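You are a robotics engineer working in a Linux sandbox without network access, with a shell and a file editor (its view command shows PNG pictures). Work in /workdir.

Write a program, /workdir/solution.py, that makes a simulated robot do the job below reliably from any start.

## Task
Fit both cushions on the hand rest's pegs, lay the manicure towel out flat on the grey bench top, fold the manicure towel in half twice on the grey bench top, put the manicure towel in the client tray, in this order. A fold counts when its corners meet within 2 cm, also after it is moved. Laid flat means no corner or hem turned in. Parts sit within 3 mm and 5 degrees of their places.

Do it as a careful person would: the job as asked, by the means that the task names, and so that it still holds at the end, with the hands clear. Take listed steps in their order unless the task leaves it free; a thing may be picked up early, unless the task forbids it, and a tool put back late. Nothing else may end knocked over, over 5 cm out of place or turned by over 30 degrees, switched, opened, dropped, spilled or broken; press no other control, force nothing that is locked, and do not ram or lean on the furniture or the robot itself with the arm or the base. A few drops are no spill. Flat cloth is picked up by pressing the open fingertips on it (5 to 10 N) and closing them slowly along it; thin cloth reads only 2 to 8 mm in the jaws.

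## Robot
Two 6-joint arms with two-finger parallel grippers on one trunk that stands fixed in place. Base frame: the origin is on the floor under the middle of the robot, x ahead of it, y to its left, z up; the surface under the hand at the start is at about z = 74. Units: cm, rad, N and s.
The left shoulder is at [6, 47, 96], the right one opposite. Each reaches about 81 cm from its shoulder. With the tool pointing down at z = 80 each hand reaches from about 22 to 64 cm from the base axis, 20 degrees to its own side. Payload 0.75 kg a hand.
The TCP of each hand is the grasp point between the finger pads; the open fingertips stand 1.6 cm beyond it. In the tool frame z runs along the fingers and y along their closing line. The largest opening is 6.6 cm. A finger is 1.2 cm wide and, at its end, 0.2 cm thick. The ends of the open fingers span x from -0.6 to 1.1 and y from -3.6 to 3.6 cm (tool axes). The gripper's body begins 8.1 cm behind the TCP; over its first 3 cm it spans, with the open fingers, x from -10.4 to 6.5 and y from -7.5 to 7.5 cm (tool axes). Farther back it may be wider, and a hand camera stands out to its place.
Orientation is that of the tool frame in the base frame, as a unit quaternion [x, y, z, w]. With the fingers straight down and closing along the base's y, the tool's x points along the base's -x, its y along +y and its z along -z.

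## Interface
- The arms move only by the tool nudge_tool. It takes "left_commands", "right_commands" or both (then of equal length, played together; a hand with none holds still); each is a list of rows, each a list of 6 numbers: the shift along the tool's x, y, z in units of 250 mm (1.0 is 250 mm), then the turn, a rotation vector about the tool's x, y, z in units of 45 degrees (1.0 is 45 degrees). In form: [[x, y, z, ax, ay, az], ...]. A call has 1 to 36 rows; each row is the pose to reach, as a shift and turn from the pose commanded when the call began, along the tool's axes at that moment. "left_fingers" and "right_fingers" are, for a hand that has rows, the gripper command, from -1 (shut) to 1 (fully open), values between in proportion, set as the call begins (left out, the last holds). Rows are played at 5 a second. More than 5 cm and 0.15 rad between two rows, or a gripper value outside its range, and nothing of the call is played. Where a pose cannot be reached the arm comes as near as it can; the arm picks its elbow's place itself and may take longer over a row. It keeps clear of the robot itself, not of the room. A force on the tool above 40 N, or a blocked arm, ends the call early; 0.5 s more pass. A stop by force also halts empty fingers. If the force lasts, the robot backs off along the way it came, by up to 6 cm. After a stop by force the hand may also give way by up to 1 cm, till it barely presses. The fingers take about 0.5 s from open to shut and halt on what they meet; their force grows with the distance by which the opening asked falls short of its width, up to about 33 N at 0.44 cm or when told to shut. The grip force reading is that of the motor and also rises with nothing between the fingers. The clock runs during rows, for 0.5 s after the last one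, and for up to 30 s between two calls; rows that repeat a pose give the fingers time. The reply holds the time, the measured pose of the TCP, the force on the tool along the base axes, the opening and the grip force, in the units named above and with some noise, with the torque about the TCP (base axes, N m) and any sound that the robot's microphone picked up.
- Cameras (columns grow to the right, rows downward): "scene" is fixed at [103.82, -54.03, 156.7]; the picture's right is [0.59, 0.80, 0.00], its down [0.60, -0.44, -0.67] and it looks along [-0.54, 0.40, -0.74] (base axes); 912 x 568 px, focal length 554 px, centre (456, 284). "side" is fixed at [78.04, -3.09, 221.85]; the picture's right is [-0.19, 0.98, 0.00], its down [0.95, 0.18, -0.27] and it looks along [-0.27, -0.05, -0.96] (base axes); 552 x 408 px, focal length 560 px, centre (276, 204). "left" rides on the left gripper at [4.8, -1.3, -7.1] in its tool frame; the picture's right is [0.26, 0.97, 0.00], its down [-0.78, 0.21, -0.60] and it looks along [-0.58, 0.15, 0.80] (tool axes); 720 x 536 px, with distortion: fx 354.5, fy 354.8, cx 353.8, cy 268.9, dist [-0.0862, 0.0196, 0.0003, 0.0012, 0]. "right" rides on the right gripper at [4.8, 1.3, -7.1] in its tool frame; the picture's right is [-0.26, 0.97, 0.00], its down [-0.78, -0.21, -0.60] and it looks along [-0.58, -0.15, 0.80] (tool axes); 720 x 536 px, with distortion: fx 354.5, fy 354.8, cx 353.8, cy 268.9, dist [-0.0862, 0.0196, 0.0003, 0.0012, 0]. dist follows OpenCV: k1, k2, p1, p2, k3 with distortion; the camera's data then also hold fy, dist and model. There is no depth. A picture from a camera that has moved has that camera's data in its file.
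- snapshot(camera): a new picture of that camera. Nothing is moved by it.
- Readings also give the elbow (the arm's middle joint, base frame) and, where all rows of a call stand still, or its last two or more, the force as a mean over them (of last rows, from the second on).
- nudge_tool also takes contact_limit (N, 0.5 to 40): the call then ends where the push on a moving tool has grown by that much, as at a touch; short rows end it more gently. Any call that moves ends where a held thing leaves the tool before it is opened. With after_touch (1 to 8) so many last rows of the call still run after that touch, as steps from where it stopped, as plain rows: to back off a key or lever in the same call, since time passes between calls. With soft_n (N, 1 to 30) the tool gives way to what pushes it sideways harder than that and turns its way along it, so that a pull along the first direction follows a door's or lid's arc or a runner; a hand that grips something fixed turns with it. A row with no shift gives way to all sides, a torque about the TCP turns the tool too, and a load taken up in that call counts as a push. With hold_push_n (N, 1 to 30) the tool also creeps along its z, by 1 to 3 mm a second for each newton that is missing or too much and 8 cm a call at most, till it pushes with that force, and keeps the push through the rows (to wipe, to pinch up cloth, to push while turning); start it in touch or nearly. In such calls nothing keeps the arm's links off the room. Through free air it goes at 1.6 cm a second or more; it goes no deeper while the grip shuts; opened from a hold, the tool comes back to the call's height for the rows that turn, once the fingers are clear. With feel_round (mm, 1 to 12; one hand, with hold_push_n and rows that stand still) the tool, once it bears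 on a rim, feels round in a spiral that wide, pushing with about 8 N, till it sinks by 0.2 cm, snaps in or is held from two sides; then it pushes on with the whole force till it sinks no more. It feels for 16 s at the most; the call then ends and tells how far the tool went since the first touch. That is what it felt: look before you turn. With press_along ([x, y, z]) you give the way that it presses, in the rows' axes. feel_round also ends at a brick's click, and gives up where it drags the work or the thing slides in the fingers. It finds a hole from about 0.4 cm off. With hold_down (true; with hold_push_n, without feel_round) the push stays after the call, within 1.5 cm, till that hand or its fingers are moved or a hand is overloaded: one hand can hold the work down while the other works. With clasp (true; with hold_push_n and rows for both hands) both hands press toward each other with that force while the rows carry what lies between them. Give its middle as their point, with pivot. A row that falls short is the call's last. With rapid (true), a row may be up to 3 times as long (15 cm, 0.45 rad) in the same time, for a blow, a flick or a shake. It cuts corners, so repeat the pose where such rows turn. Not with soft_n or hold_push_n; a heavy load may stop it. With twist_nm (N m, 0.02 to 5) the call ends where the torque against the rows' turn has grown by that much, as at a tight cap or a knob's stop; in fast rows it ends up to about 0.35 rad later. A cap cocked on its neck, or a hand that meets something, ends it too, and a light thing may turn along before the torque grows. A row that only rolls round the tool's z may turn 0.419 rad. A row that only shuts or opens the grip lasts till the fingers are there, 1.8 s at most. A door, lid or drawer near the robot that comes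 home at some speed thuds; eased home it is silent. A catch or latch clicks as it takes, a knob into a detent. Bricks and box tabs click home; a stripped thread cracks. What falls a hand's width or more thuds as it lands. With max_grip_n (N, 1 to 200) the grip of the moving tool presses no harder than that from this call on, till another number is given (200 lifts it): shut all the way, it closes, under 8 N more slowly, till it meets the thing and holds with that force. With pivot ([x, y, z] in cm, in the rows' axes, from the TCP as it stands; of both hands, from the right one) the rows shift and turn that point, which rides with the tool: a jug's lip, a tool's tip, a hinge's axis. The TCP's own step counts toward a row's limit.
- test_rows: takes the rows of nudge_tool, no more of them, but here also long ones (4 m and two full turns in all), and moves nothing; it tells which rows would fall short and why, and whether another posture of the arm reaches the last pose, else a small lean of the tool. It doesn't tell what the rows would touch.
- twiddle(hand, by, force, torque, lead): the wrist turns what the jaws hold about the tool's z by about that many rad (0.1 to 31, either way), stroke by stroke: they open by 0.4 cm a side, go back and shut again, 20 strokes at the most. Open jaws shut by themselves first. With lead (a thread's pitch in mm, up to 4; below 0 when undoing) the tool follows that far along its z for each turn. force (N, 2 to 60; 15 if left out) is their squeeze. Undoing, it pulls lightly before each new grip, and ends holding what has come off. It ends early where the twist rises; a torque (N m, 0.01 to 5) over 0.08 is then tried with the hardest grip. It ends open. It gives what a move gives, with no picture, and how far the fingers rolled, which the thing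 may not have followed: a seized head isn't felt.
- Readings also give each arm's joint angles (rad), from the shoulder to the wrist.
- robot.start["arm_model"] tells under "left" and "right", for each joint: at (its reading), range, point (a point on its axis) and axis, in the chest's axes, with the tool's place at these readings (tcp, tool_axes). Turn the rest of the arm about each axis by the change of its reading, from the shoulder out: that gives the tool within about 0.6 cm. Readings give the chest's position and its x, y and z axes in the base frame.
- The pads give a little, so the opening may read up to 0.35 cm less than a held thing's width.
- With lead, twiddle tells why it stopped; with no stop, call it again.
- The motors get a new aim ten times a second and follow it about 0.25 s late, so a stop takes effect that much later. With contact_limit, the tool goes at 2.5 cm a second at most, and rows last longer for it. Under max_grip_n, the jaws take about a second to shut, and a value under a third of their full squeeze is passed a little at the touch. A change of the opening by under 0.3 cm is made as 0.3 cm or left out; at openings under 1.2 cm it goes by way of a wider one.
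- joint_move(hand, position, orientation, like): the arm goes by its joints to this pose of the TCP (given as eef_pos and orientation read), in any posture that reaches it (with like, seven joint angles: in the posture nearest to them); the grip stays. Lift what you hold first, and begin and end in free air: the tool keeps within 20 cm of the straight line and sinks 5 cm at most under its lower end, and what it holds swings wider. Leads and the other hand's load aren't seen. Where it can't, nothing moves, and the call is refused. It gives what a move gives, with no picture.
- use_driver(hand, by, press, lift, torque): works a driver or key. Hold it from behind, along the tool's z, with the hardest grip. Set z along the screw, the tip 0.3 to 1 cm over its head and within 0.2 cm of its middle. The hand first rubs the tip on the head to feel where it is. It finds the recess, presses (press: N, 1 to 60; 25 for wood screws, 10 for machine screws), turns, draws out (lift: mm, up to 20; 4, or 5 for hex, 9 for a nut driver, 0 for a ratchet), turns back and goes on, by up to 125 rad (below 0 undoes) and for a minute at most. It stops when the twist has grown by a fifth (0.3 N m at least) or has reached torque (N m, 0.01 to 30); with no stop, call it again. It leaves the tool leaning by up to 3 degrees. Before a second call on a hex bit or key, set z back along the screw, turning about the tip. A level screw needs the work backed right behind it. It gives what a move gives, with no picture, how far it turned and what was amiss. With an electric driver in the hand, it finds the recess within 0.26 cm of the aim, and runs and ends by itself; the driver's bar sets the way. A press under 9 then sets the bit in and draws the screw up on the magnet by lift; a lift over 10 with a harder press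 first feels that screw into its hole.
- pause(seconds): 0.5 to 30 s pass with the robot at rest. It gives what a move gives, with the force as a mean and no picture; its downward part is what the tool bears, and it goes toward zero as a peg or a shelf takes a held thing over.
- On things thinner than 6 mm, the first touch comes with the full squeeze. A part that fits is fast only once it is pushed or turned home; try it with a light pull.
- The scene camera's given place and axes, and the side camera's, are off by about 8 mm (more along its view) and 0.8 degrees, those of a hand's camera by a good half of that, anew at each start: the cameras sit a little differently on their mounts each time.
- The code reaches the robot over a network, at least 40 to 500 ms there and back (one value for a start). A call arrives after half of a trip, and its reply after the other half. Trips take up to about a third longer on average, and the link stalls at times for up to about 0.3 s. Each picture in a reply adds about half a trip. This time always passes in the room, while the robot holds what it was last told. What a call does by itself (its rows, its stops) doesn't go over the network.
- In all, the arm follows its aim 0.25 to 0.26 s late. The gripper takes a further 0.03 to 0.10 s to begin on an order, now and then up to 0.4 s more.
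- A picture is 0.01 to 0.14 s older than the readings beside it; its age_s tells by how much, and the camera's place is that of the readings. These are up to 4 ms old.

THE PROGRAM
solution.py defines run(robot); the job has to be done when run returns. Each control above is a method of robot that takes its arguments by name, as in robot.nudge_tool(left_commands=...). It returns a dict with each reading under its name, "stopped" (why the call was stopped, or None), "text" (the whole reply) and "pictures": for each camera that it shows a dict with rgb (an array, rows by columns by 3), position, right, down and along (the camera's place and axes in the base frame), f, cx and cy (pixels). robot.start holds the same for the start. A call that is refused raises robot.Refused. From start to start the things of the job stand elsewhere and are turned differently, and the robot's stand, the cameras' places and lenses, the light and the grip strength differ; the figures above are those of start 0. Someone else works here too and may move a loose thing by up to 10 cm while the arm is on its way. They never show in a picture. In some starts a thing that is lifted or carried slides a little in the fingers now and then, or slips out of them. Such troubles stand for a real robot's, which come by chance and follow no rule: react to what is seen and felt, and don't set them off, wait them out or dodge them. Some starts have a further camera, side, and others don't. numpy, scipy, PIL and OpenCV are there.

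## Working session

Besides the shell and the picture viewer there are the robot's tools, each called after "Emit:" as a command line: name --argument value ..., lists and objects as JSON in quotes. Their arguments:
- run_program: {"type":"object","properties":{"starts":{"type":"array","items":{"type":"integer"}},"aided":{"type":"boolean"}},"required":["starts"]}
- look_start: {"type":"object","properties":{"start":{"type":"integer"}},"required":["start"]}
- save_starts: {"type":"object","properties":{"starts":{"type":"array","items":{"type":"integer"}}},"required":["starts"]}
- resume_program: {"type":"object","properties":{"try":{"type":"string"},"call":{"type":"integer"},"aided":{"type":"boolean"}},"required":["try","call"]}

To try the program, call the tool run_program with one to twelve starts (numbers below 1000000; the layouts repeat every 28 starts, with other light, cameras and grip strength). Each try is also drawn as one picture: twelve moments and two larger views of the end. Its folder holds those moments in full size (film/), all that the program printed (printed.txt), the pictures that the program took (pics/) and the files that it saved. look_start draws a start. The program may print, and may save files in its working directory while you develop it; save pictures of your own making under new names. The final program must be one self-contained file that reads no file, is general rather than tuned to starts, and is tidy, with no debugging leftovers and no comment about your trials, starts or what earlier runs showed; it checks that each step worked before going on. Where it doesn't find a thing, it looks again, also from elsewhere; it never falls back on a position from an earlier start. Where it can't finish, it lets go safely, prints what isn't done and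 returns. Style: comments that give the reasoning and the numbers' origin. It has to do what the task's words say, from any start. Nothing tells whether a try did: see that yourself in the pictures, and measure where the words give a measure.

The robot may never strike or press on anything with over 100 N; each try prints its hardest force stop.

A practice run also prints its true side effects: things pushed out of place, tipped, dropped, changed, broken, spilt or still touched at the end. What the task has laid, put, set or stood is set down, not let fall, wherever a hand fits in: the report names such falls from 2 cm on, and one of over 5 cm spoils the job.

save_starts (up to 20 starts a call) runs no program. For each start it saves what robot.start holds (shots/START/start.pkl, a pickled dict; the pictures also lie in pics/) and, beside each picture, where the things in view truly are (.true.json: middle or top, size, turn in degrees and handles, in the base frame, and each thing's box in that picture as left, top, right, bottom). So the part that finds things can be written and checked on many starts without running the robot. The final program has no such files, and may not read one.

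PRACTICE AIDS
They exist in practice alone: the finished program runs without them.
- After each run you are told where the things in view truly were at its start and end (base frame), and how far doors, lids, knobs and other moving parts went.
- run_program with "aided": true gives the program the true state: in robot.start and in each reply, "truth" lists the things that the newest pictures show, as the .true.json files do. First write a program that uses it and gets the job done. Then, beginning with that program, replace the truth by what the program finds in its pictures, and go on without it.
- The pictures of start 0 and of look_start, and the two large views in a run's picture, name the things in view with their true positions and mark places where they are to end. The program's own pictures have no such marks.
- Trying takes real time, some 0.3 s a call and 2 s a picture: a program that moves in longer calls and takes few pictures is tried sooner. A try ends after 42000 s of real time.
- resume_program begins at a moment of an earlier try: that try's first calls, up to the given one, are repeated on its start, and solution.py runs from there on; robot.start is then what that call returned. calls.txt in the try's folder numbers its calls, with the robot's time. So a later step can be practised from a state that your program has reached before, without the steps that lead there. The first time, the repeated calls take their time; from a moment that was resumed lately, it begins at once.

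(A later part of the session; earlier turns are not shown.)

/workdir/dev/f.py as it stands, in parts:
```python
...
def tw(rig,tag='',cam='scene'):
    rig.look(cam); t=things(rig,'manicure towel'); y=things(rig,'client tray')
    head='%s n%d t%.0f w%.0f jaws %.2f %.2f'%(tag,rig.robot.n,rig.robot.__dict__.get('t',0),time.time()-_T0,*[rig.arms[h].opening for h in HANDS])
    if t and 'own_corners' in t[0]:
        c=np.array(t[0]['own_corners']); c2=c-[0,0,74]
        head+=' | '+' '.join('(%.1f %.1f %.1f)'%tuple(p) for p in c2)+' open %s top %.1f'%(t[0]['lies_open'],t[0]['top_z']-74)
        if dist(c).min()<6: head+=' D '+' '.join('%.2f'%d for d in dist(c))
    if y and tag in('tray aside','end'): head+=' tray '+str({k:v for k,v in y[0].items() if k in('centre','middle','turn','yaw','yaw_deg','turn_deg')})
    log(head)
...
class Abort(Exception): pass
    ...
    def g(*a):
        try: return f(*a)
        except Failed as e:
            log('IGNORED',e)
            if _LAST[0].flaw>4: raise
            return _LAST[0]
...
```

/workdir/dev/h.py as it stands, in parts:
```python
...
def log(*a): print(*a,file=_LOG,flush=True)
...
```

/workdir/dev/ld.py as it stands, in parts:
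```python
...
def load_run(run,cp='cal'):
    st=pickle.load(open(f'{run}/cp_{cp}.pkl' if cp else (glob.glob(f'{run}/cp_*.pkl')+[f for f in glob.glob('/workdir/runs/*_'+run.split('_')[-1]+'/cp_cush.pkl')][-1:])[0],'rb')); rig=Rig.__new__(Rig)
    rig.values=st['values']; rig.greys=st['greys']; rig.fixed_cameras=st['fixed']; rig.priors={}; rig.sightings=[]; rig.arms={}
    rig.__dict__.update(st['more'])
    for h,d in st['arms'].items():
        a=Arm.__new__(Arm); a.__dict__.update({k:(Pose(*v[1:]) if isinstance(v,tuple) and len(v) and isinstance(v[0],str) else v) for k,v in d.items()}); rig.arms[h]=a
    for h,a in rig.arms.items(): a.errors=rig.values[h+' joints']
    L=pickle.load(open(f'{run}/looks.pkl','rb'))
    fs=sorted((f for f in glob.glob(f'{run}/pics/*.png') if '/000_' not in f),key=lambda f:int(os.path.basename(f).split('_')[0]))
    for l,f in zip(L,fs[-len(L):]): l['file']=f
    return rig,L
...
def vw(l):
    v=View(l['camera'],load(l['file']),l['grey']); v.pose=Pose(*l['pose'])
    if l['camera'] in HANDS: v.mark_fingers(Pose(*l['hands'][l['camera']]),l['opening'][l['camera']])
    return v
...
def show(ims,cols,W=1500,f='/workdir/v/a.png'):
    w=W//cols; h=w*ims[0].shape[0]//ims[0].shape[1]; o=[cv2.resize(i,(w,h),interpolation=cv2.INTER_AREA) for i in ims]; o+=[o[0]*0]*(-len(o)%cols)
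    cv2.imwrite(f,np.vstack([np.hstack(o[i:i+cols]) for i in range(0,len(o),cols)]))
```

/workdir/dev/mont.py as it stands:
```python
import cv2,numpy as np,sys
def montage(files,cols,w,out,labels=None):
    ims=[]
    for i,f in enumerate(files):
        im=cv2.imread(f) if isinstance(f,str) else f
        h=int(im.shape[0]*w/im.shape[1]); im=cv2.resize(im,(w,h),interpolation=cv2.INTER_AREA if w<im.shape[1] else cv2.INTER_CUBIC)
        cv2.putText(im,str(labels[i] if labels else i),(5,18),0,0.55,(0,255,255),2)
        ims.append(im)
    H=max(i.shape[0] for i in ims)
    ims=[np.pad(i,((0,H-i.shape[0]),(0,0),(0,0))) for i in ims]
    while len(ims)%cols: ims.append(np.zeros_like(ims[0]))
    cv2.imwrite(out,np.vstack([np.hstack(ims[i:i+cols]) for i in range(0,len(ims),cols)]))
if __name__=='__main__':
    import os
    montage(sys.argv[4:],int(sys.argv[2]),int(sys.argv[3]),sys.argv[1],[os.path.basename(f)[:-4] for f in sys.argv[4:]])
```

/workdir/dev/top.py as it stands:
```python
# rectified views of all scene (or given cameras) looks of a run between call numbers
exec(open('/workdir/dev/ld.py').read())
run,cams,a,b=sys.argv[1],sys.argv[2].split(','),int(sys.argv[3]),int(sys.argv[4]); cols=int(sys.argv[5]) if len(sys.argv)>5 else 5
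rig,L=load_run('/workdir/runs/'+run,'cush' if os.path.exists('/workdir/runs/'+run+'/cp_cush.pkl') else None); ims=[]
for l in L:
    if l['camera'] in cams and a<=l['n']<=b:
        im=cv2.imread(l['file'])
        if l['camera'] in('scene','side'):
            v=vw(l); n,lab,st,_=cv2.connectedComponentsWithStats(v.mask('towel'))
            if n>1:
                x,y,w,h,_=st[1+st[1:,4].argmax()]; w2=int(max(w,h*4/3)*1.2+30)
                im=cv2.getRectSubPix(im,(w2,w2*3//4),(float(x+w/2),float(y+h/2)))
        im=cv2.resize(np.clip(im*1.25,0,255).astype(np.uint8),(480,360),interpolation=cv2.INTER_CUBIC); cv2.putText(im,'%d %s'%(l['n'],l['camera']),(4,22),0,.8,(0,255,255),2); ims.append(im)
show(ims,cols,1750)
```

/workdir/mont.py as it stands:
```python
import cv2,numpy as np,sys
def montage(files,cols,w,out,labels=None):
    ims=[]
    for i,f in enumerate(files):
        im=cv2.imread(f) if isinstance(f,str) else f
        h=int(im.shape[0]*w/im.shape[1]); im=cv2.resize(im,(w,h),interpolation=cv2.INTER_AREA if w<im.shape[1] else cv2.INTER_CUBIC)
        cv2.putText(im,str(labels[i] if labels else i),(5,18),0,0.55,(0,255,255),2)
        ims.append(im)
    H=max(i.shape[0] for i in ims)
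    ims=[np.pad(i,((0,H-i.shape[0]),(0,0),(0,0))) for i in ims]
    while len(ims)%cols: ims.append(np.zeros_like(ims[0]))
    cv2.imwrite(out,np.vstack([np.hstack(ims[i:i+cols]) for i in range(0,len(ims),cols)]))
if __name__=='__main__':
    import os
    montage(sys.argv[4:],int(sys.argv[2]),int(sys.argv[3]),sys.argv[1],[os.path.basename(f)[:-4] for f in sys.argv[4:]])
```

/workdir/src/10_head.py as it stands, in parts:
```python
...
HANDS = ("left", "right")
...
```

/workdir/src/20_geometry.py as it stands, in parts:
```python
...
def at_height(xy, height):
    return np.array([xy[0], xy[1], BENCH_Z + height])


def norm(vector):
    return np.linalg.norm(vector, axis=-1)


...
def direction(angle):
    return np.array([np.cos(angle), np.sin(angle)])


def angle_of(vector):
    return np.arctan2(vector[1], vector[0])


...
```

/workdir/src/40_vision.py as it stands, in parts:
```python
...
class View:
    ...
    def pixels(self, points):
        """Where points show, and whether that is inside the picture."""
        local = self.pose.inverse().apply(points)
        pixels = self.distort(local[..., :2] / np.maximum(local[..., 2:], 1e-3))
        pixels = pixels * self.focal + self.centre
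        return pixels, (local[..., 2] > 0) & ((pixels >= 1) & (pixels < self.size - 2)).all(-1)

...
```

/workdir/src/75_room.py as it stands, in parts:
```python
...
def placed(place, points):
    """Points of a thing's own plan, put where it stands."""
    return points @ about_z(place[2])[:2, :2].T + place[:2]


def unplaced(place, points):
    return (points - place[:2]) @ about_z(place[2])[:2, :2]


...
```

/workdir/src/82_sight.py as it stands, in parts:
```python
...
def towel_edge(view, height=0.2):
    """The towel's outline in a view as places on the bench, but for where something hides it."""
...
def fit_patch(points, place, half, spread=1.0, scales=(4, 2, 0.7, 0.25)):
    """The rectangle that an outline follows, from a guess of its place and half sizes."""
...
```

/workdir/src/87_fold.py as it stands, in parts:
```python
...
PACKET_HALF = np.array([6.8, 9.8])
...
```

View /workdir/v/a.png

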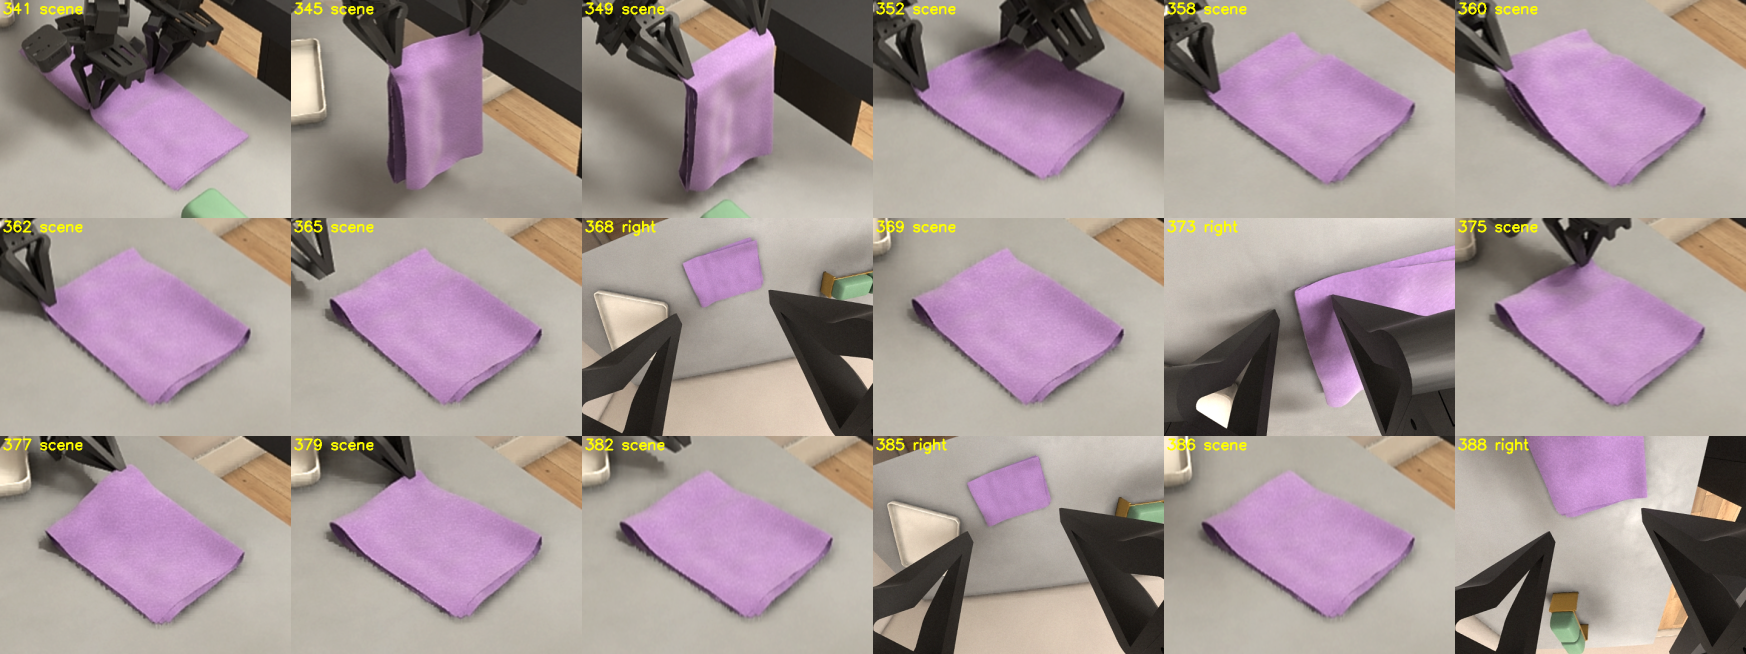

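```bash
cd /workdir; cat > dev/sh.py <<'E'
import re,sys,numpy as np
for run in sys.argv[1:]:
    L=open(f'/workdir/runs/{run}/log.txt').read().replace('np.float64','').splitlines()
    for i,l in enumerate(L):
        if l.startswith('sheet') and '|' in l:
            j=i-1; cs=[]; ps=[]
            while L[j].startswith('  corner') or L[j].startswith('  patch'):
                (cs if 'corner' in L[j] else ps).append(L[j]); j-=1
            m=re.match(r'  patch \[(.*?)\] (\S+) \[(.*?)\].*flaw (\S+)',ps[-1])
            c=np.array([[float(x) for x in g.split()] for g in re.findall(r'\(([-\d. ]+)\)',l.split('|')[1])])
            d=[np.linalg.norm(c[a,:2]-c[b,:2]) for a,b in ((0,1),(3,2),(0,3),(1,2),(0,2),(1,3))]
            print(run[1:].replace('_start','/'),re.search(r' n(\d+)',l)[1],'%5s'%m[2],' '.join('%.1f'%float(x) for x in m[3].split()),'f',m[4],'|',' '.join('/'.join(x.split()[-2:]) for x in cs[::-1]),'|',' '.join('%.1f'%x for x in d),'z',' '.join('%.1f'%z for z in c[:,2]),re.search(r'open (\S+) top (\S+)',l).expand(r'o\1 t\2'),'OK' if l.startswith('sheet []') else '')
E
python3 dev/sh.py $(ls runs | grep '^07[89]\|^080')
```

```text
78/0 337  -6.0 25.9 37.3 f 4.58 |  | 26.3 39.2 25.6 26.7 45.0 37.5 z 1.8 0.1 0.1 0.1 o0.78 t3.1 
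78/0 379  -4.6 22.9 39.5 f 0.99 |  | 39.0 38.3 18.6 15.8 41.0 43.5 z 1.9 0.2 0.7 0.4 o0.81 t2.4 
78/0 422  -1.0 27.7 39.9 f 0.34 | 0.04/-0.04 0.14/0.11 0.04/0.06 0.17/0.10 | 39.6 39.6 27.3 27.4 48.1 48.2 z 0.7 0.2 0.3 0.1 o1.0 t0.9 OK
78/26 458  -2.8 24.7 35.6 f 3.74 |  | 36.2 33.3 22.2 24.9 45.4 38.2 z 0.3 3.0 1.8 1.1 o0.81 t3.1 
78/5 395  -1.4 26.9 38.4 f 1.34 |  | 37.5 39.1 25.9 26.2 46.4 46.3 z 0.1 0.3 0.1 1.3 o0.93 t2.1 
78/5 437   2.0 26.8 39.4 f 0.72 | 0.82/0.70 0.37/0.37 0.21/0.19 0.25/0.20 | 39.2 39.4 27.6 25.3 47.4 47.3 z 0.1 0.1 0.1 0.2 o0.97 t1.4 
78/5 457   2.0 26.9 39.4 f 0.54 | 0.39/0.32 0.35/0.38 0.24/0.20 0.23/0.20 | 39.2 39.2 27.6 25.9 47.6 47.3 z 0.1 0.1 0.1 0.2 o0.97 t1.4 OK
79/1 252   2.8 27.2 38.8 f 12.67 |  | 33.4 32.5 1.5 10.5 33.9 31.8 z 0.7 0.1 0.1 0.1 o0.35 t3.8 
79/1 295  -2.9 27.0 38.0 f 13.11 |  | 24.5 36.7 6.0 7.3 31.6 29.5 z 1.1 0.1 0.9 1.7 o0.34 t3.5 
79/10 225  -5.4 27.2 38.1 f 2.63 |  | 31.7 38.9 25.3 26.9 42.3 45.1 z 0.9 0.1 1.9 0.1 o0.89 t2.6 
79/10 269   0.9 27.6 39.7 f 0.27 | 0.11/0.09 0.13/0.07 0.07/0.03 0.23/0.20 | 39.4 39.5 27.4 27.3 48.1 48.0 z 0.1 0.1 1.2 0.1 o1.0 t1.2 OK
79/14 227   0.6 25.0 39.7 f 2.00 |  | 39.3 36.6 23.7 23.3 45.9 43.3 z 0.5 0.1 0.1 0.1 o0.84 t3.1 
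79/14 274   0.1 27.7 39.9 f 0.83 | 0.25/0.19 0.26/0.23 0.07/0.07 1.42/0.99 | 39.5 37.4 25.7 27.4 48.0 45.4 z 0.1 0.1 0.3 0.1 o0.99 t0.8 
79/14 294   0.2 27.6 39.9 f 0.84 | 0.22/0.17 0.24/0.20 0.02/-0.02 1.36/0.97 | 39.5 37.3 25.7 27.4 47.9 45.4 z 0.1 0.1 0.3 0.1 o1.0 t0.7 
79/14 314   0.5 27.7 39.8 f 0.86 | 0.21/0.15 0.26/0.22 0.03/-0.03 1.39/0.99 | 39.5 37.1 25.8 27.5 47.9 45.4 z 0.1 0.1 0.3 0.1 o1.0 t0.7 
79/14 360  -0.4 27.8 40.0 f 0.80 | 0.07/0.02 0.23/0.16 0.03/0.00 1.40/0.99 | 39.5 37.5 26.0 27.4 48.0 45.7 z 0.1 0.1 0.3 0.1 o0.99 t0.7 
79/14 379  -0.5 27.7 40.1 f 0.82 | 0.05/0.03 0.20/0.16 0.04/-0.02 1.45/1.03 | 39.5 37.5 25.8 27.4 47.9 45.7 z 0.1 0.1 0.3 0.1 o0.99 t0.7 
79/14 398  -0.5 27.7 40.1 f 0.83 | 0.05/-0.01 0.24/0.17 0.04/-0.02 1.43/1.04 | 39.5 37.6 25.8 27.4 47.9 45.8 z 0.1 0.1 0.3 0.1 o0.99 t0.7 
79/14 444  -0.1 27.9 40.1 f 0.87 | 0.17/0.11 0.19/0.12 0.01/-0.01 1.39/0.98 | 39.7 37.5 26.0 27.6 48.1 45.8 z 0.1 0.1 0.3 0.1 o0.99 t0.6 
79/14 463  -0.4 27.7 40.2 f 0.84 | 0.14/0.09 0.13/0.12 0.11/0.09 1.45/1.04 | 39.7 37.8 25.7 27.6 48.1 45.8 z 0.1 0.1 0.3 0.1 o0.99 t0.8 
79/14 482   0.2 27.8 40.1 f 0.82 | 0.16/0.11 0.24/0.16 0.03/-0.03 1.43/1.03 | 39.7 37.4 25.9 27.6 48.0 45.8 z 0.1 0.1 0.3 0.1 o1.0 t0.6 
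79/14 529   0.1 27.8 40.1 f 0.81 | 0.11/0.07 0.22/0.13 0.02/-0.02 1.37/0.98 | 39.7 37.6 26.1 27.5 48.1 45.9 z 0.1 0.1 0.2 0.1 o1.0 t0.6 
79/28 230   0.9 26.5 38.5 f 1.24 |  | 39.5 37.7 26.8 26.7 47.5 46.4 z 0.8 0.1 1.5 0.1 o0.94 t1.5 
79/28 274  -3.0 27.5 39.8 f 0.61 | 0.12/-0.10 0.13/-0.04 0.44/0.41 0.12/0.09 | 39.4 39.4 27.3 27.5 47.9 48.0 z 0.6 0.1 0.7 0.1 o0.99 t0.7 OK
79/4 295   0.3 26.6 36.1 f 2.22 |  | 36.6 38.5 26.9 20.0 44.6 43.7 z 1.1 0.1 0.1 0.1 o0.88 t3.1 
79/4 337  -4.1 24.6 39.2 f 5.12 |  | 39.1 39.0 16.2 9.6 39.4 42.6 z 0.3 0.1 0.6 0.3 o0.72 t1.8 
79/4 382   0.6 27.7 39.7 f 0.35 | 0.02/-0.02 0.18/0.17 0.10/0.05 0.35/0.22 | 39.6 39.3 27.5 27.4 48.1 48.0 z 0.1 0.1 0.6 0.1 o1.0 t0.7 OK
79/7 273  -0.5 24.0 38.2 f 2.90 |  | 35.3 39.5 18.8 27.2 44.3 43.0 z 0.6 0.1 0.3 0.3 o0.81 t3.0 
79/7 318  -0.1 25.3 39.8 f 0.40 |  | 38.7 39.6 23.1 23.2 45.9 45.1 z 0.1 0.1 0.3 0.2 o0.91 t1.5 
79/7 359  -1.0 25.6 39.7 f 0.43 |  | 38.9 39.7 23.1 23.6 45.8 45.6 z 0.1 0.1 0.4 0.2 o0.93 t1.4 
79/7 404 -10.4 25.6 39.5 f 2.39 |  | 39.2 39.1 20.8 23.7 45.8 44.2 z 0.1 0.1 0.5 0.3 o0.89 t1.9 
79/7 449  -3.0 25.5 39.5 f 0.80 |  | 39.1 38.7 23.2 23.5 45.6 45.1 z 0.1 0.1 0.1 0.3 o0.9 t1.2 
79/7 495  -3.7 25.3 39.5 f 3.92 |  | 39.0 36.7 22.8 23.7 45.4 43.4 z 0.1 0.1 0.1 0.3 o0.83 t3.1 
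80/1 267  -0.2 27.0 35.0 f 1.94 |  | 35.8 35.0 27.3 17.6 39.1 44.0 z 0.1 0.1 0.1 0.1 o0.84 t2.9 
80/1 307  -5.9 21.8 37.4 f 1.52 |  | 38.5 36.6 19.3 15.2 39.3 43.1 z 0.7 0.5 0.1 0.1 o0.72 t3.4 
80/1 350   9.3 27.8 39.0 f 2.38 | 0.22/0.17 4.24/2.30 0.33/0.28 0.44/0.37 | 38.5 34.7 27.1 26.9 43.4 47.4 z 1.1 0.1 3.3 0.4 o0.96 t3.4 
80/1 390  -1.2 24.1 39.8 f 0.88 |  | 39.2 38.7 20.8 20.4 43.8 44.3 z 1.3 0.3 0.9 0.1 o0.87 t1.3 
80/1 438  -1.0 27.8 39.8 f 0.62 | 0.11/-0.11 0.39/0.33 0.18/0.10 0.12/0.07 | 39.1 39.6 27.5 27.8 48.5 47.7 z 0.1 0.2 0.4 0.1 o0.99 t0.6 OK
80/14 237   1.9 26.8 38.2 f 1.22 |  | 38.8 37.2 26.7 25.2 46.6 45.4 z 0.7 1.0 0.1 0.1 o0.93 t2.1 
80/14 284   0.4 27.8 39.7 f 0.85 | 0.17/0.12 0.19/0.15 0.17/-0.14 0.02/0.01 | 39.6 39.1 27.4 27.3 48.3 47.6 z 0.3 0.6 0.1 0.2 o1.0 t0.7 
80/14 327   0.2 27.7 39.8 f 0.80 | 0.22/0.14 0.20/0.19 0.21/-0.16 0.00/-0.00 | 39.7 39.1 27.5 27.1 48.3 47.6 z 0.2 0.5 0.1 0.2 o1.0 t0.8 OK
80/31 288 -10.0 24.9 39.1 f 3.75 |  | 39.5 35.9 17.0 26.6 47.4 38.3 z 0.1 0.1 1.0 0.2 o0.88 t2.1 
80/31 335   8.2 27.3 39.1 f 2.24 | 0.05/-0.05 4.06/2.85 0.13/0.15 0.11/0.07 | 39.1 34.1 23.1 26.6 47.7 40.1 z 0.1 0.1 1.1 0.1 o0.96 t1.4 
80/31 378   1.3 24.9 39.6 f 2.74 |  | 39.5 36.8 17.9 17.1 44.1 39.8 z 0.2 0.6 0.1 3.6 o0.81 t3.6 
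80/31 422  -3.0 23.9 39.6 f 4.02 |  | 39.2 34.0 24.8 27.1 47.8 41.5 z 0.1 1.1 0.1 0.1 o0.87 t2.0 
80/31 466   8.6 27.6 39.3 f 3.25 | 4.68/3.08 2.21/1.64 0.04/-0.00 0.35/0.22 | 36.3 34.2 24.6 27.1 45.6 41.8 z 2.9 1.1 0.1 0.1 o0.88 t2.9 
80/31 486   8.2 27.4 39.3 f 3.18 | 4.86/3.34 2.27/1.61 0.01/-0.01 0.37/0.24 | 36.4 33.8 23.7 27.0 45.2 41.2 z 2.9 1.1 0.1 0.1 o0.87 t2.9 
80/43 254   1.7 26.9 37.9 f 1.21 |  | 38.7 37.6 27.1 24.6 47.5 44.6 z 0.7 0.1 1.5 0.1 o0.92 t2.2 
80/43 303  -1.1 26.9 39.5 f 1.23 | 0.14/0.17 0.09/0.11 1.73/1.74 0.04/0.04 | 39.2 39.1 23.4 27.1 45.5 47.6 z 0.1 0.1 0.1 0.1 o0.94 t1.7 
80/43 320  -1.3 26.6 39.5 f 1.07 |  | 39.1 39.1 23.7 27.1 45.6 47.5 z 0.1 0.1 0.1 0.1 o0.94 t1.7 
80/43 364  -1.9 26.8 39.5 f 1.14 | 0.20/-0.20 0.10/0.07 1.47/1.44 0.04/0.08 | 39.1 39.2 23.6 27.4 45.6 47.8 z 0.1 0.1 0.1 0.1 o0.94 t1.6 
80/43 382  -1.8 26.9 39.5 f 1.18 | 0.18/-0.18 0.09/0.07 1.25/1.22 0.09/0.11 | 39.0 39.2 23.8 27.4 45.7 47.8 z 0.1 0.1 0.1 0.1 o0.94 t1.6 
80/43 428   1.4 22.9 39.7 f 0.70 |  | 38.8 39.3 17.2 19.0 42.6 43.5 z 0.8 0.3 0.8 0.7 o0.81 t1.7 
80/43 471  -0.7 27.7 39.8 f 0.55 | 0.02/-0.02 0.21/0.13 0.11/0.08 0.45/0.36 | 38.8 39.6 27.3 27.5 47.9 47.7 z 0.5 0.5 0.3 0.3 o0.98 t1.0 OK
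80/47 232   0.7 27.0 35.8 f 2.87 |  | 37.4 35.5 21.0 20.6 41.3 42.7 z 0.2 0.1 0.1 1.5 o0.76 t3.8 
80/47 271  -5.0 21.9 39.0 f 3.01 |  | 39.0 34.8 19.2 16.1 39.7 41.9 z 0.4 0.1 3.4 1.1 o0.73 t3.7 
80/47 314   5.3 26.4 39.2 f 1.64 |  | 39.6 37.4 26.0 23.7 47.6 43.9 z 0.4 0.1 1.1 0.1 o0.95 t1.7 
80/47 359   5.0 26.1 39.4 f 1.76 |  | 37.6 37.6 26.0 25.7 47.6 43.5 z 0.4 0.1 1.0 0.1 o0.94 t1.5 
80/47 400   0.8 25.8 39.4 f 4.83 |  | 38.2 38.1 16.8 14.9 43.0 39.4 z 0.3 0.3 0.4 0.9 o0.78 t3.0 
80/47 445  -0.6 27.6 39.6 f 0.35 | 0.11/0.16 0.25/0.20 0.78/0.55 0.23/0.16 | 39.1 38.8 26.6 27.2 48.0 46.7 z 0.1 0.1 0.1 1.2 o1.0 t1.2 
80/47 463  -0.8 27.6 39.6 f 0.39 | 0.11/0.13 0.26/0.21 0.28/0.21 0.23/0.16 | 39.2 39.4 27.2 27.2 48.0 47.6 z 0.1 0.1 0.1 1.2 o1.0 t1.2 OK
80/7 257  -2.2 25.8 38.7 f 5.59 |  | 32.4 39.4 23.9 26.3 42.6 44.7 z 2.0 0.1 0.1 0.1 o0.8 t4.1 
80/7 305  -0.1 27.4 39.4 f 0.62 | 0.28/0.25 0.44/0.41 0.22/0.14 0.05/0.03 | 39.3 38.1 27.5 26.8 47.0 47.6 z 1.4 0.1 0.9 0.1 o0.96 t1.4 OK
```

```bash
cd /workdir; sed -n '/^sheet None n307/,/^sheet.* n350/p' runs/080_start1/log.txt | sed 's/np.float64//g' | grep -v "stretch\|corner" | cut -c1-170; echo;  sed -n '/^sheet None n288/,/^sheet.* n335/p' runs/080_start31/log.txt | sed 's/np.float64//g' | grep -v "stretch\|corner" | cut -c1-170; python3 dev/top.py 080_start1 scene 305 351 4; cp v/a.png v/b.png;  python3 dev/top.py 080_start31 scene 286 336 4; python3 -c "
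import cv2,numpy as np
a,b=cv2.imread('v/b.png'),cv2.imread('v/a.png'); cv2.imwrite('v/a.png',np.vstack([a,b]))"
```

```text
sheet None n307 t543 w2807 jaws 6.57 6.53 | (27.4 -27.4 0.7) (33.1 10.7 0.5) (47.6 6.3 0.1) (46.5 -30.3 0.1) open 0.72 top 3.4
== checkpoint rough1 call 307
  patch [ 41.8  -11.78] -16.8 [27.6 39.8] 254 [-0.72 -0.6   0.02  0.71  0.78] flaw 0.74
  patch [41.12 -8.58] -6.2 [27.6 39.8] 131 [-0.16 -0.06 -0.    0.05  0.06] flaw 0.06
  hem 39.2 True
  press left [ 0.05 -0.07  0.21] level 0.3 roll -0.0 head -107 lean 0
  rocked -1.6 -1.5
  press right [-0.06 -0.09  0.32] level -1.5 roll -1.5 head 84 lean 0
  shut ('left', 'right') [0.2, 0.2]
  pinched n326 t575 w2991 jaws 0.20 0.20 | (29.0 -26.3 2.8) (34.5 10.3 0.1) (45.5 7.1 0.2) (44.2 -29.9 0.1) open 0.65 top 3.3
  eased 35.77
  up n331 t584 w3045 jaws 0.20 0.17 | (37.8 -28.9 30.4) (35.5 8.2 25.3) (40.9 10.8 8.9) (39.5 -26.1 4.1) open 0.13 top 30.4
  lay start n336 t594 w3105 jaws 0.20 0.17 | (60.5 -29.3 26.0) (61.0 6.5 19.4) (64.4 9.9 3.7) (62.4 -27.0 0.1) open 0.15 top 26.0
  laid n339 t600 w3142 jaws 0.20 0.17 | (34.4 -28.8 4.4) (30.2 8.4 0.1) (53.3 10.5 1.9) (57.2 -26.8 0.4) open 0.83 top 4.4
  down n341 t602 w3165 jaws 0.20 0.17 | (34.8 -28.9 3.2) (31.2 8.4 0.1) (53.3 10.6 1.9) (57.4 -26.7 0.4) open 0.81 top 3.2
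  patch [40.7 -7. ] 9.3 [27.75 39.03] 1094 [-2.48 -1.43 -0.02  0.4   0.55] flaw 2.38
  patch [41.28 -6.64] 11.6 [27.74 39.03] 587 [-3.15 -2.31 -0.08  0.2   0.22] flaw 2.97
  patch [40.45 -7.02] 10.5 [27.74 39.03] 507 [-0.47 -0.44 -0.03  0.21  0.27] flaw 0.46
sheet [('left', (4.24))] n350 t615 w3233 jaws 6.60 6.57 | (30.1 -28.8 1.1) (23.3 9.1 0.1) (50.2 9.7 3.3) (56.8 -24.4 0.4) open 0.96 top 3.4

sheet None n288 t482 w2188 jaws 6.61 6.57 | (30.7 11.6 0.1) (24.4 -27.4 0.1) (50.7 -31.4 1.0) (46.0 4.2 0.2) open 0.88 top 2.1
== checkpoint rough0 call 288
  patch [ 40.12 -11.26] -13.4 [27.6 39.8] 293 [-0.12 -0.1   0.    0.08  0.09] flaw 0.11
  patch [37.99 -9.86] -9.5 [27.6 39.8] 126 [-0.23 -0.21  0.01  0.15  0.15] flaw 0.21
  hem 39.8 True
  press left [-0.03 -0.06  0.18] level 0.4 roll 0.4 head -103 lean 0
  rocked -1.2 -1.0
  press right [-0.04  0.06  0.42] level -1.0 roll -0.9 head 75 lean 20
  shut ('left', 'right') [0.23, 0.27]
  pinched n310 t515 w2340 jaws 0.23 0.27 | (33.1 10.7 0.1) (25.2 -27.1 0.3) (48.4 -32.0 1.0) (46.3 3.8 0.2) open 0.86 top 2.1
  eased 37.65
  up n316 t524 w2396 jaws 0.23 0.27 | (37.4 9.3 26.6) (38.5 -30.8 27.6) (39.3 -28.9 3.9) (35.7 6.5 7.5) open 0.08 top 29.6
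  lay start n321 t534 w2457 jaws 0.23 0.27 | (60.9 8.6 21.6) (61.7 -30.7 23.4) (62.3 -28.6 0.6) (60.2 6.7 3.8) open 0.09 top 25.2
  laid n324 t539 w2488 jaws 0.23 0.27 | (33.3 9.2 0.6) (34.7 -31.0 1.8) (58.0 -29.0 1.1) (51.8 5.5 0.2) open 0.84 top 3.2
  down n326 t542 w2508 jaws 0.23 0.27 | (33.7 9.2 0.1) (35.9 -31.0 0.4) (58.6 -28.9 1.1) (51.7 5.4 0.1) open 0.84 top 2.0
  patch [42.56 -9.56] 8.2 [27.29 39.12] 1147 [-2.51 -0.71 -0.    0.23  0.36] flaw 2.24
  patch [42.51 -9.61] 7.8 [27.29 39.12] 580 [-2.77 -1.06 -0.02  0.21  0.24] flaw 2.29
  patch [42.52 -9.56] 8.3 [27.3  39.12] 567 [-0.15 -0.14  0.01  0.26  0.34] flaw 0.32
sheet [('left', (4.06))] n335 t553 w2573 jaws 6.61 6.57 | (25.6 8.2 0.1) (31.9 -30.4 0.1) (58.2 -26.6 1.1) (48.6 6.1 0.1) open 0.96 top 1.4
```

View /workdir/v/a.png

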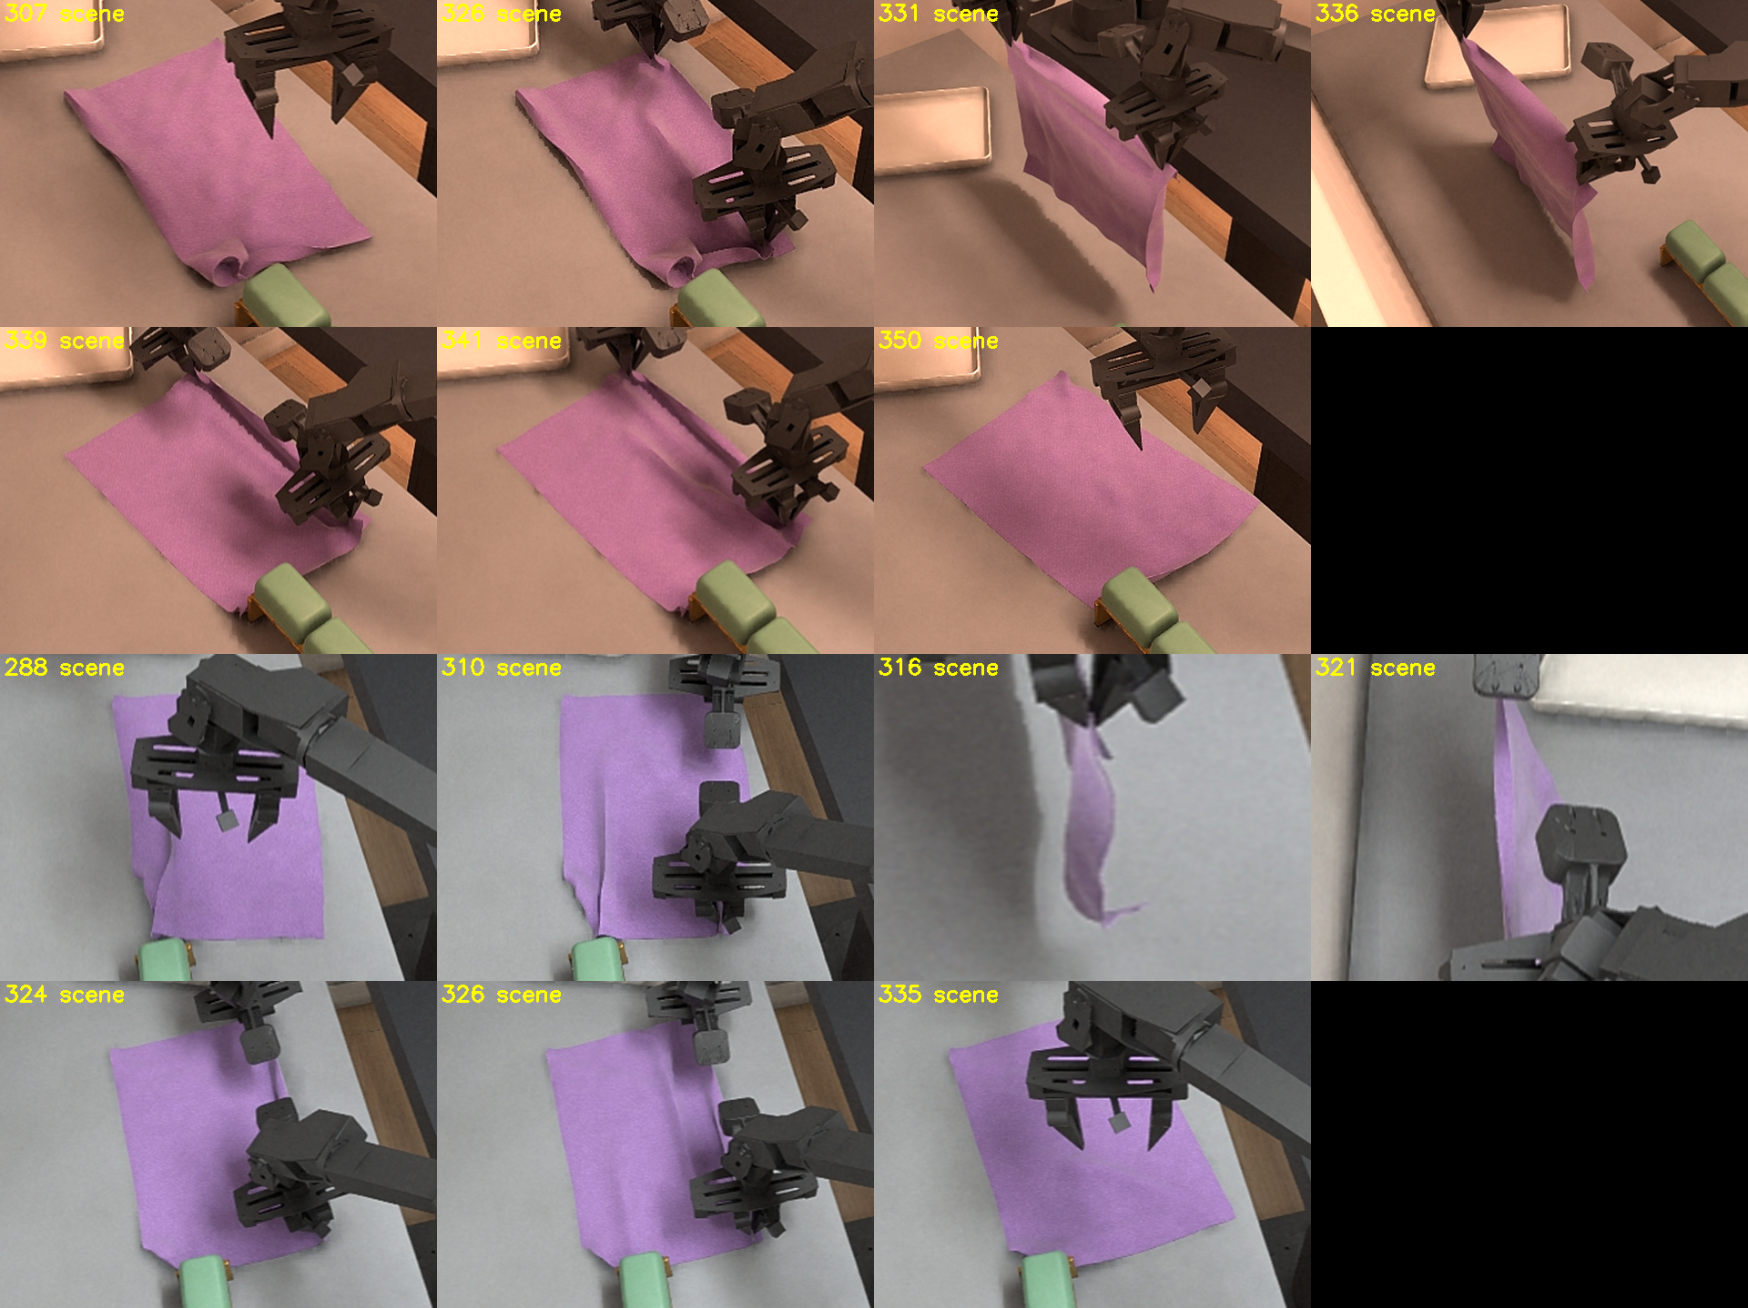

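```bash
cd /workdir; tail -12 dev/ld.py; cat > dev/sp.py <<'E'
# visible corner spread against the truth, for every right-hand look at a packet
exec(open('/workdir/dev/ld.py').read())
ims=[]
for run in sys.argv[1:]:
    d='/workdir/runs/'+run
    rig,L=load_run(d,'cush' if os.path.exists(d+'/cp_cush.pkl') else None)
    for i,l in enumerate(L):
        if l['camera'] not in HANDS: continue
        t=[t for t in l['truth'] or [] if t['name']=='manicure towel' and 'own_corners' in t]
        if not t or l['opening'][l['camera']]<6: continue
        c=np.array(t[0]['own_corners']); D=max(norm(a-b) for a in c for b in c)
        if D>5 or t[0]['top_z']>80 or l['pose'][0][2]<92: continue
        mid=np.array(t[0].get('centre',t[0].get('middle'))[:2]); h=0.3+(0.4 if mid[1]<-30 else 0)
        v=vw(l); e=towel_edge(v,h); yaw=angle_of(c[:,:2].mean(0)-mid)-angle_of(PACKET_HALF)
        try: p=fit_patch(e,np.r_[mid,yaw],PACKET_HALF)
        except Failed: continue
        u=unplaced(p.place,e)-p.half; u=u[norm(u)<5]
        if len(u)<30 or norm(u).min()>2.5: continue
        P=[u[np.argmax(u@direction(np.radians(a)))] for a in (17,73)]
        cu=unplaced(p.place,c[:,:2]); cu-=cu.mean(0); adj=max(norm(c[a]-c[b]) for a,b in((0,1),(1,2),(2,3),(3,0)))
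        print(run,l['n'],'est %.2f true %.2f adj %.2f'%(norm(P[0]-P[1]),D,adj),'dist %.0f'%(l['pose'][0][2]-74),*cu.round(1))
        px=v.pixels(at_height(placed(p.place,p.half-1),h)[None])[0][0]; s=int(355*8/(l['pose'][0][2]-74))
        im=cv2.resize(cv2.getRectSubPix(np.clip(cv2.imread(l['file'])*1.2,0,255).astype(np.uint8),(s,s),tuple(map(float,px))),(290,290),interpolation=cv2.INTER_CUBIC); cv2.putText(im,'%s %d'%(run[:3],l['n']),(3,18),0,.6,(0,255,255),2); ims.append(im)
show(ims,6,1750)
E
python3 dev/sp.py 078_start5 078_start0 079_start10 079_start4 079_start28 080_start14 080_start7 081_start10 082_start10 083_start10 084_start10 085_start10
```

```text
        h=np.concatenate([np.linspace(a,b,12) for a,b in zip(h,np.roll(h,-1,0))])
        u=view.distort(h)*view.focal+view.centre
        cv2.polylines(im,[np.round(u*8).astype(np.int32)],True,c,1,cv2.LINE_AA,3)

def vw(l):
    v=View(l['camera'],load(l['file']),l['grey']); v.pose=Pose(*l['pose'])
    if l['camera'] in HANDS: v.mark_fingers(Pose(*l['hands'][l['camera']]),l['opening'][l['camera']])
    return v
def lift(p,h): return np.c_[p,np.full(len(p),74+h)]
def show(ims,cols,W=1500,f='/workdir/v/a.png'):
    w=W//cols; h=w*ims[0].shape[0]//ims[0].shape[1]; o=[cv2.resize(i,(w,h),interpolation=cv2.INTER_AREA) for i in ims]; o+=[o[0]*0]*(-len(o)%cols)
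    cv2.imwrite(f,np.vstack([np.hstack(o[i:i+cols]) for i in range(0,len(o),cols)]))
078_start5 547 est 2.43 true 2.36 adj 1.95 dist 38 [ 0.8 -1. ] [-0.2  0.5] [-0.5  0.9] [ 0.  -0.4]
078_start5 552 est 0.55 true 2.36 adj 1.95 dist 23 [ 0.8 -1. ] [-0.2  0.5] [-0.5  0.9] [ 0.  -0.4]
078_start5 570 est 2.48 true 1.90 adj 1.60 dist 39 [ 0.8 -0.5] [-0.6 -0.1] [-0.5  0.7] [ 0.3 -0.2]
078_start5 573 est 1.94 true 1.90 adj 1.60 dist 37 [ 0.8 -0.5] [-0.6 -0.1] [-0.5  0.7] [ 0.3 -0.2]
078_start5 575 est 1.91 true 1.90 adj 1.60 dist 36 [ 0.8 -0.5] [-0.6 -0.1] [-0.5  0.7] [ 0.3 -0.2]
078_start5 585 est 1.92 true 1.84 adj 1.59 dist 37 [ 0.8 -0.4] [-0.6 -0.1] [-0.5  0.7] [ 0.3 -0.2]
078_start0 542 est 0.32 true 1.37 adj 1.18 dist 37 [ 0.1 -0. ] [-0.5  0.4] [0.  0.3] [ 0.4 -0.6]
078_start0 547 est 0.28 true 1.37 adj 1.18 dist 22 [ 0.1 -0. ] [-0.5  0.4] [0.  0.3] [ 0.4 -0.6]
078_start0 563 est 0.19 true 1.38 adj 1.22 dist 22 [ 0.1 -0.1] [-0.4  0.4] [-0.1  0.2] [ 0.5 -0.6]
078_start0 579 est 1.24 true 1.64 adj 1.64 dist 22 [ 0.2 -0.2] [-0.4  0.4] [-0.4  0.4] [ 0.6 -0.7]
079_start10 354 est 2.55 true 2.34 adj 1.56 dist 38 [ 0.8 -0.9] [-0.2  0.3] [-0.7  0.8] [ 0.  -0.2]
079_start10 359 est 3.42 true 2.34 adj 1.56 dist 23 [ 0.8 -0.9] [-0.2  0.3] [-0.7  0.8] [ 0.  -0.2]
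079_start10 377 est 0.89 true 2.73 adj 2.34 dist 39 [ 1.4 -0. ] [-0.8 -0.7] [-1.3  0.5] [0.7 0.2]
079_start10 380 est 1.00 true 2.73 adj 2.34 dist 37 [ 1.4 -0. ] [-0.9 -0.6] [-1.3  0.5] [0.7 0.2]
079_start10 382 est 0.97 true 2.73 adj 2.34 dist 37 [ 1.4 -0. ] [-0.9 -0.6] [-1.3  0.5] [0.7 0.2]
079_start10 392 est 0.93 true 2.58 adj 2.26 dist 37 [ 1.3 -0.1] [-0.9 -0.6] [-1.2  0.5] [0.7 0.3]
079_start4 468 est 1.81 true 2.45 adj 1.73 dist 39 [-0.2 -0.2] [-0.6  1.1] [0.7 0.3] [ 0.1 -1.2]
079_start4 473 est 0.10 true 2.45 adj 1.73 dist 23 [-0.2 -0.2] [-0.6  1.1] [0.7 0.3] [ 0.1 -1.2]
079_start4 491 est 0.60 true 2.05 adj 1.80 dist 40 [ 0.2 -0.4] [-0.4  0.9] [-0.2  0.5] [ 0.5 -0.9]
079_start4 494 est 2.15 true 2.05 adj 1.80 dist 38 [ 0.2 -0.4] [-0.4  0.9] [-0.2  0.5] [ 0.5 -0.9]
079_start4 496 est 2.13 true 2.05 adj 1.80 dist 37 [ 0.2 -0.4] [-0.4  0.8] [-0.2  0.5] [ 0.5 -0.9]
079_start4 506 est 2.16 true 1.90 adj 1.75 dist 37 [ 0.1 -0.4] [-0.4  0.8] [-0.2  0.5] [ 0.5 -0.9]
079_start28 354 est 0.22 true 3.27 adj 2.49 dist 38 [-1.6 -0.4] [0.6 0.2] [0.9 0.8] [ 0.1 -0.6]
079_start28 359 est 0.20 true 3.27 adj 2.49 dist 23 [-1.6 -0.4] [0.6 0.1] [0.9 0.8] [ 0.1 -0.6]
079_start28 376 est 2.63 true 2.50 adj 2.38 dist 40 [-1.4  0.9] [ 0.6 -0.4] [ 0.6 -0.4] [ 0.2 -0.1]
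079_start28 379 est 2.54 true 2.50 adj 2.38 dist 37 [-1.4  0.9] [ 0.6 -0.4] [ 0.6 -0.4] [ 0.2 -0.1]
079_start28 381 est 2.48 true 2.50 adj 2.38 dist 37 [-1.4  0.9] [ 0.6 -0.4] [ 0.6 -0.4] [ 0.2 -0.1]
079_start28 391 est 2.45 true 2.57 adj 2.35 dist 37 [-1.4  0.9] [ 0.6 -0.3] [ 0.6 -0.4] [ 0.1 -0.1]
080_start14 529 est 4.35 true 3.96 adj 3.55 dist 39 [-1.8  1.8] [ 0.7 -0.7] [ 1.2 -0.8] [-0.2 -0.4]
080_start14 534 est 4.31 true 3.96 adj 3.55 dist 23 [-1.9  1.7] [ 0.8 -0.6] [ 1.3 -0.7] [-0.2 -0.4]
080_start14 554 est 3.85 true 3.52 adj 3.43 dist 41 [-1.8  1.5] [ 0.6 -1. ] [ 0.6 -1. ] [0.6 0.5]
080_start14 557 est 2.78 true 3.52 adj 3.43 dist 36 [-1.8  1.5] [ 0.6 -1. ] [ 0.7 -1. ] [0.6 0.5]
080_start14 559 est 2.74 true 3.52 adj 3.43 dist 37 [-1.8  1.5] [ 0.6 -1. ] [ 0.7 -1. ] [0.6 0.5]
080_start14 569 est 2.80 true 3.47 adj 3.42 dist 36 [-1.8  1.5] [ 0.6 -0.9] [ 0.6 -1. ] [0.5 0.5]
080_start7 432 est 2.71 true 3.11 adj 3.11 dist 41 [ 0.7 -1.4] [ 0.3 -0. ] [-0.2  0.7] [-0.9  0.7]
080_start7 437 est 2.47 true 3.11 adj 3.11 dist 24 [ 0.7 -1.4] [ 0.3 -0. ] [-0.2  0.7] [-0.9  0.7]
080_start7 455 est 0.34 true 3.19 adj 3.19 dist 42 [ 0.4 -1.6] [0.6 1.1] [-0.1  0.2] [-1.   0.3]
080_start7 458 est 0.19 true 3.19 adj 3.19 dist 38 [ 0.4 -1.6] [0.6 1.1] [-0.   0.2] [-1.   0.3]
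080_start7 460 est 0.20 true 3.19 adj 3.19 dist 38 [ 0.4 -1.6] [0.6 1.1] [-0.   0.2] [-1.   0.3]
080_start7 470 est 0.30 true 3.18 adj 3.18 dist 37 [ 0.4 -1.7] [0.5 1. ] [-0.   0.3] [-1.   0.4]
081_start10 389 est 3.00 true 2.92 adj 2.69 dist 40 [ 0.  -0.6] [ 1.5 -0.8] [-0.3  1.1] [-1.2  0.3]
081_start10 406 est 3.06 true 3.00 adj 2.69 dist 41 [ 0.  -0.4] [ 1.5 -1. ] [-0.4  0.9] [-1.1  0.5]
081_start10 436 est 0.59 true 4.66 adj 4.66 dist 41 [ 0.7 -3.1] [0.5 1.4] [-0.1  0.9] [-1.1  0.8]
082_start10 360 est 1.29 true 2.00 adj 2.00 dist 40 [ 0.3 -1.1] [ 0.7 -0. ] [-0.1  0.6] [-0.9  0.5]
082_start10 364 est 1.15 true 2.00 adj 2.00 dist 22 [ 0.3 -1.1] [ 0.7 -0. ] [-0.1  0.6] [-0.9  0.5]
082_start10 391 est 1.79 true 2.00 adj 2.00 dist 40 [ 0.5 -1. ] [ 0.9 -0. ] [-0.4  0.5] [-1.   0.4]
082_start10 396 est 1.84 true 2.00 adj 2.00 dist 23 [ 0.5 -1. ] [ 0.9 -0. ] [-0.4  0.6] [-1.   0.4]
082_start10 414 est 0.98 true 1.32 adj 1.12 dist 41 [0.4 0.1] [ 0.4 -0.6] [-0.2  0.3] [-0.6  0.3]
082_start10 417 est 0.94 true 1.32 adj 1.12 dist 37 [0.4 0. ] [ 0.4 -0.6] [-0.2  0.3] [-0.6  0.3]
082_start10 419 est 0.80 true 1.32 adj 1.12 dist 24 [0.4 0. ] [ 0.4 -0.6] [-0.2  0.3] [-0.5  0.3]
082_start10 447 est 5.25 true 1.82 adj 1.60 dist 41 [ 0.3 -1. ] [ 0.3 -0.3] [-0.2  0.8] [-0.4  0.5]
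083_start10 355 est 2.08 true 2.44 adj 2.44 dist 41 [ 1.  -0.7] [-0.4  0.9] [-1.1 -0.4] [0.5 0.2]
083_start10 358 est 2.72 true 2.44 adj 2.44 dist 26 [ 1.  -0.7] [-0.4  0.9] [-1.1 -0.4] [0.5 0.2]
083_start10 400 est 2.10 true 2.11 adj 1.99 dist 25 [ 1.  -0.5] [-0.4  0.4] [-1.1 -0.2] [0.6 0.3]
083_start10 419 est 2.14 true 1.70 adj 1.32 dist 42 [ 0.8 -0.3] [-0.4  0. ] [-0.8  0.3] [0.5 0. ]
084_start10 368 est 3.06 true 2.82 adj 2.82 dist 40 [ 0.9 -1.5] [-0.5  0.9] [-0.6  0.8] [ 0.3 -0.2]
084_start10 371 est 1.28 true 2.82 adj 2.82 dist 25 [ 0.9 -1.5] [-0.5  0.9] [-0.7  0.8] [ 0.3 -0.2]
084_start10 387 est 1.38 true 2.37 adj 1.93 dist 25 [ 0.9 -1. ] [-0.5  0.3] [-0.7  0.7] [0.3 0.1]
085_start10 368 est 1.91 true 1.78 adj 1.48 dist 41 [ 0.3 -0.8] [ 0.5 -0.1] [-0.7  0.7] [-0.1  0.2]
085_start10 385 est 1.95 true 1.91 adj 1.36 dist 41 [ 0.5 -0.7] [ 0.2 -0.2] [-0.7  0.7] [0.  0.2]
085_start10 388 est 2.06 true 1.91 adj 1.36 dist 22 [ 0.5 -0.7] [ 0.2 -0.2] [-0.7  0.7] [0.  0.2]
```

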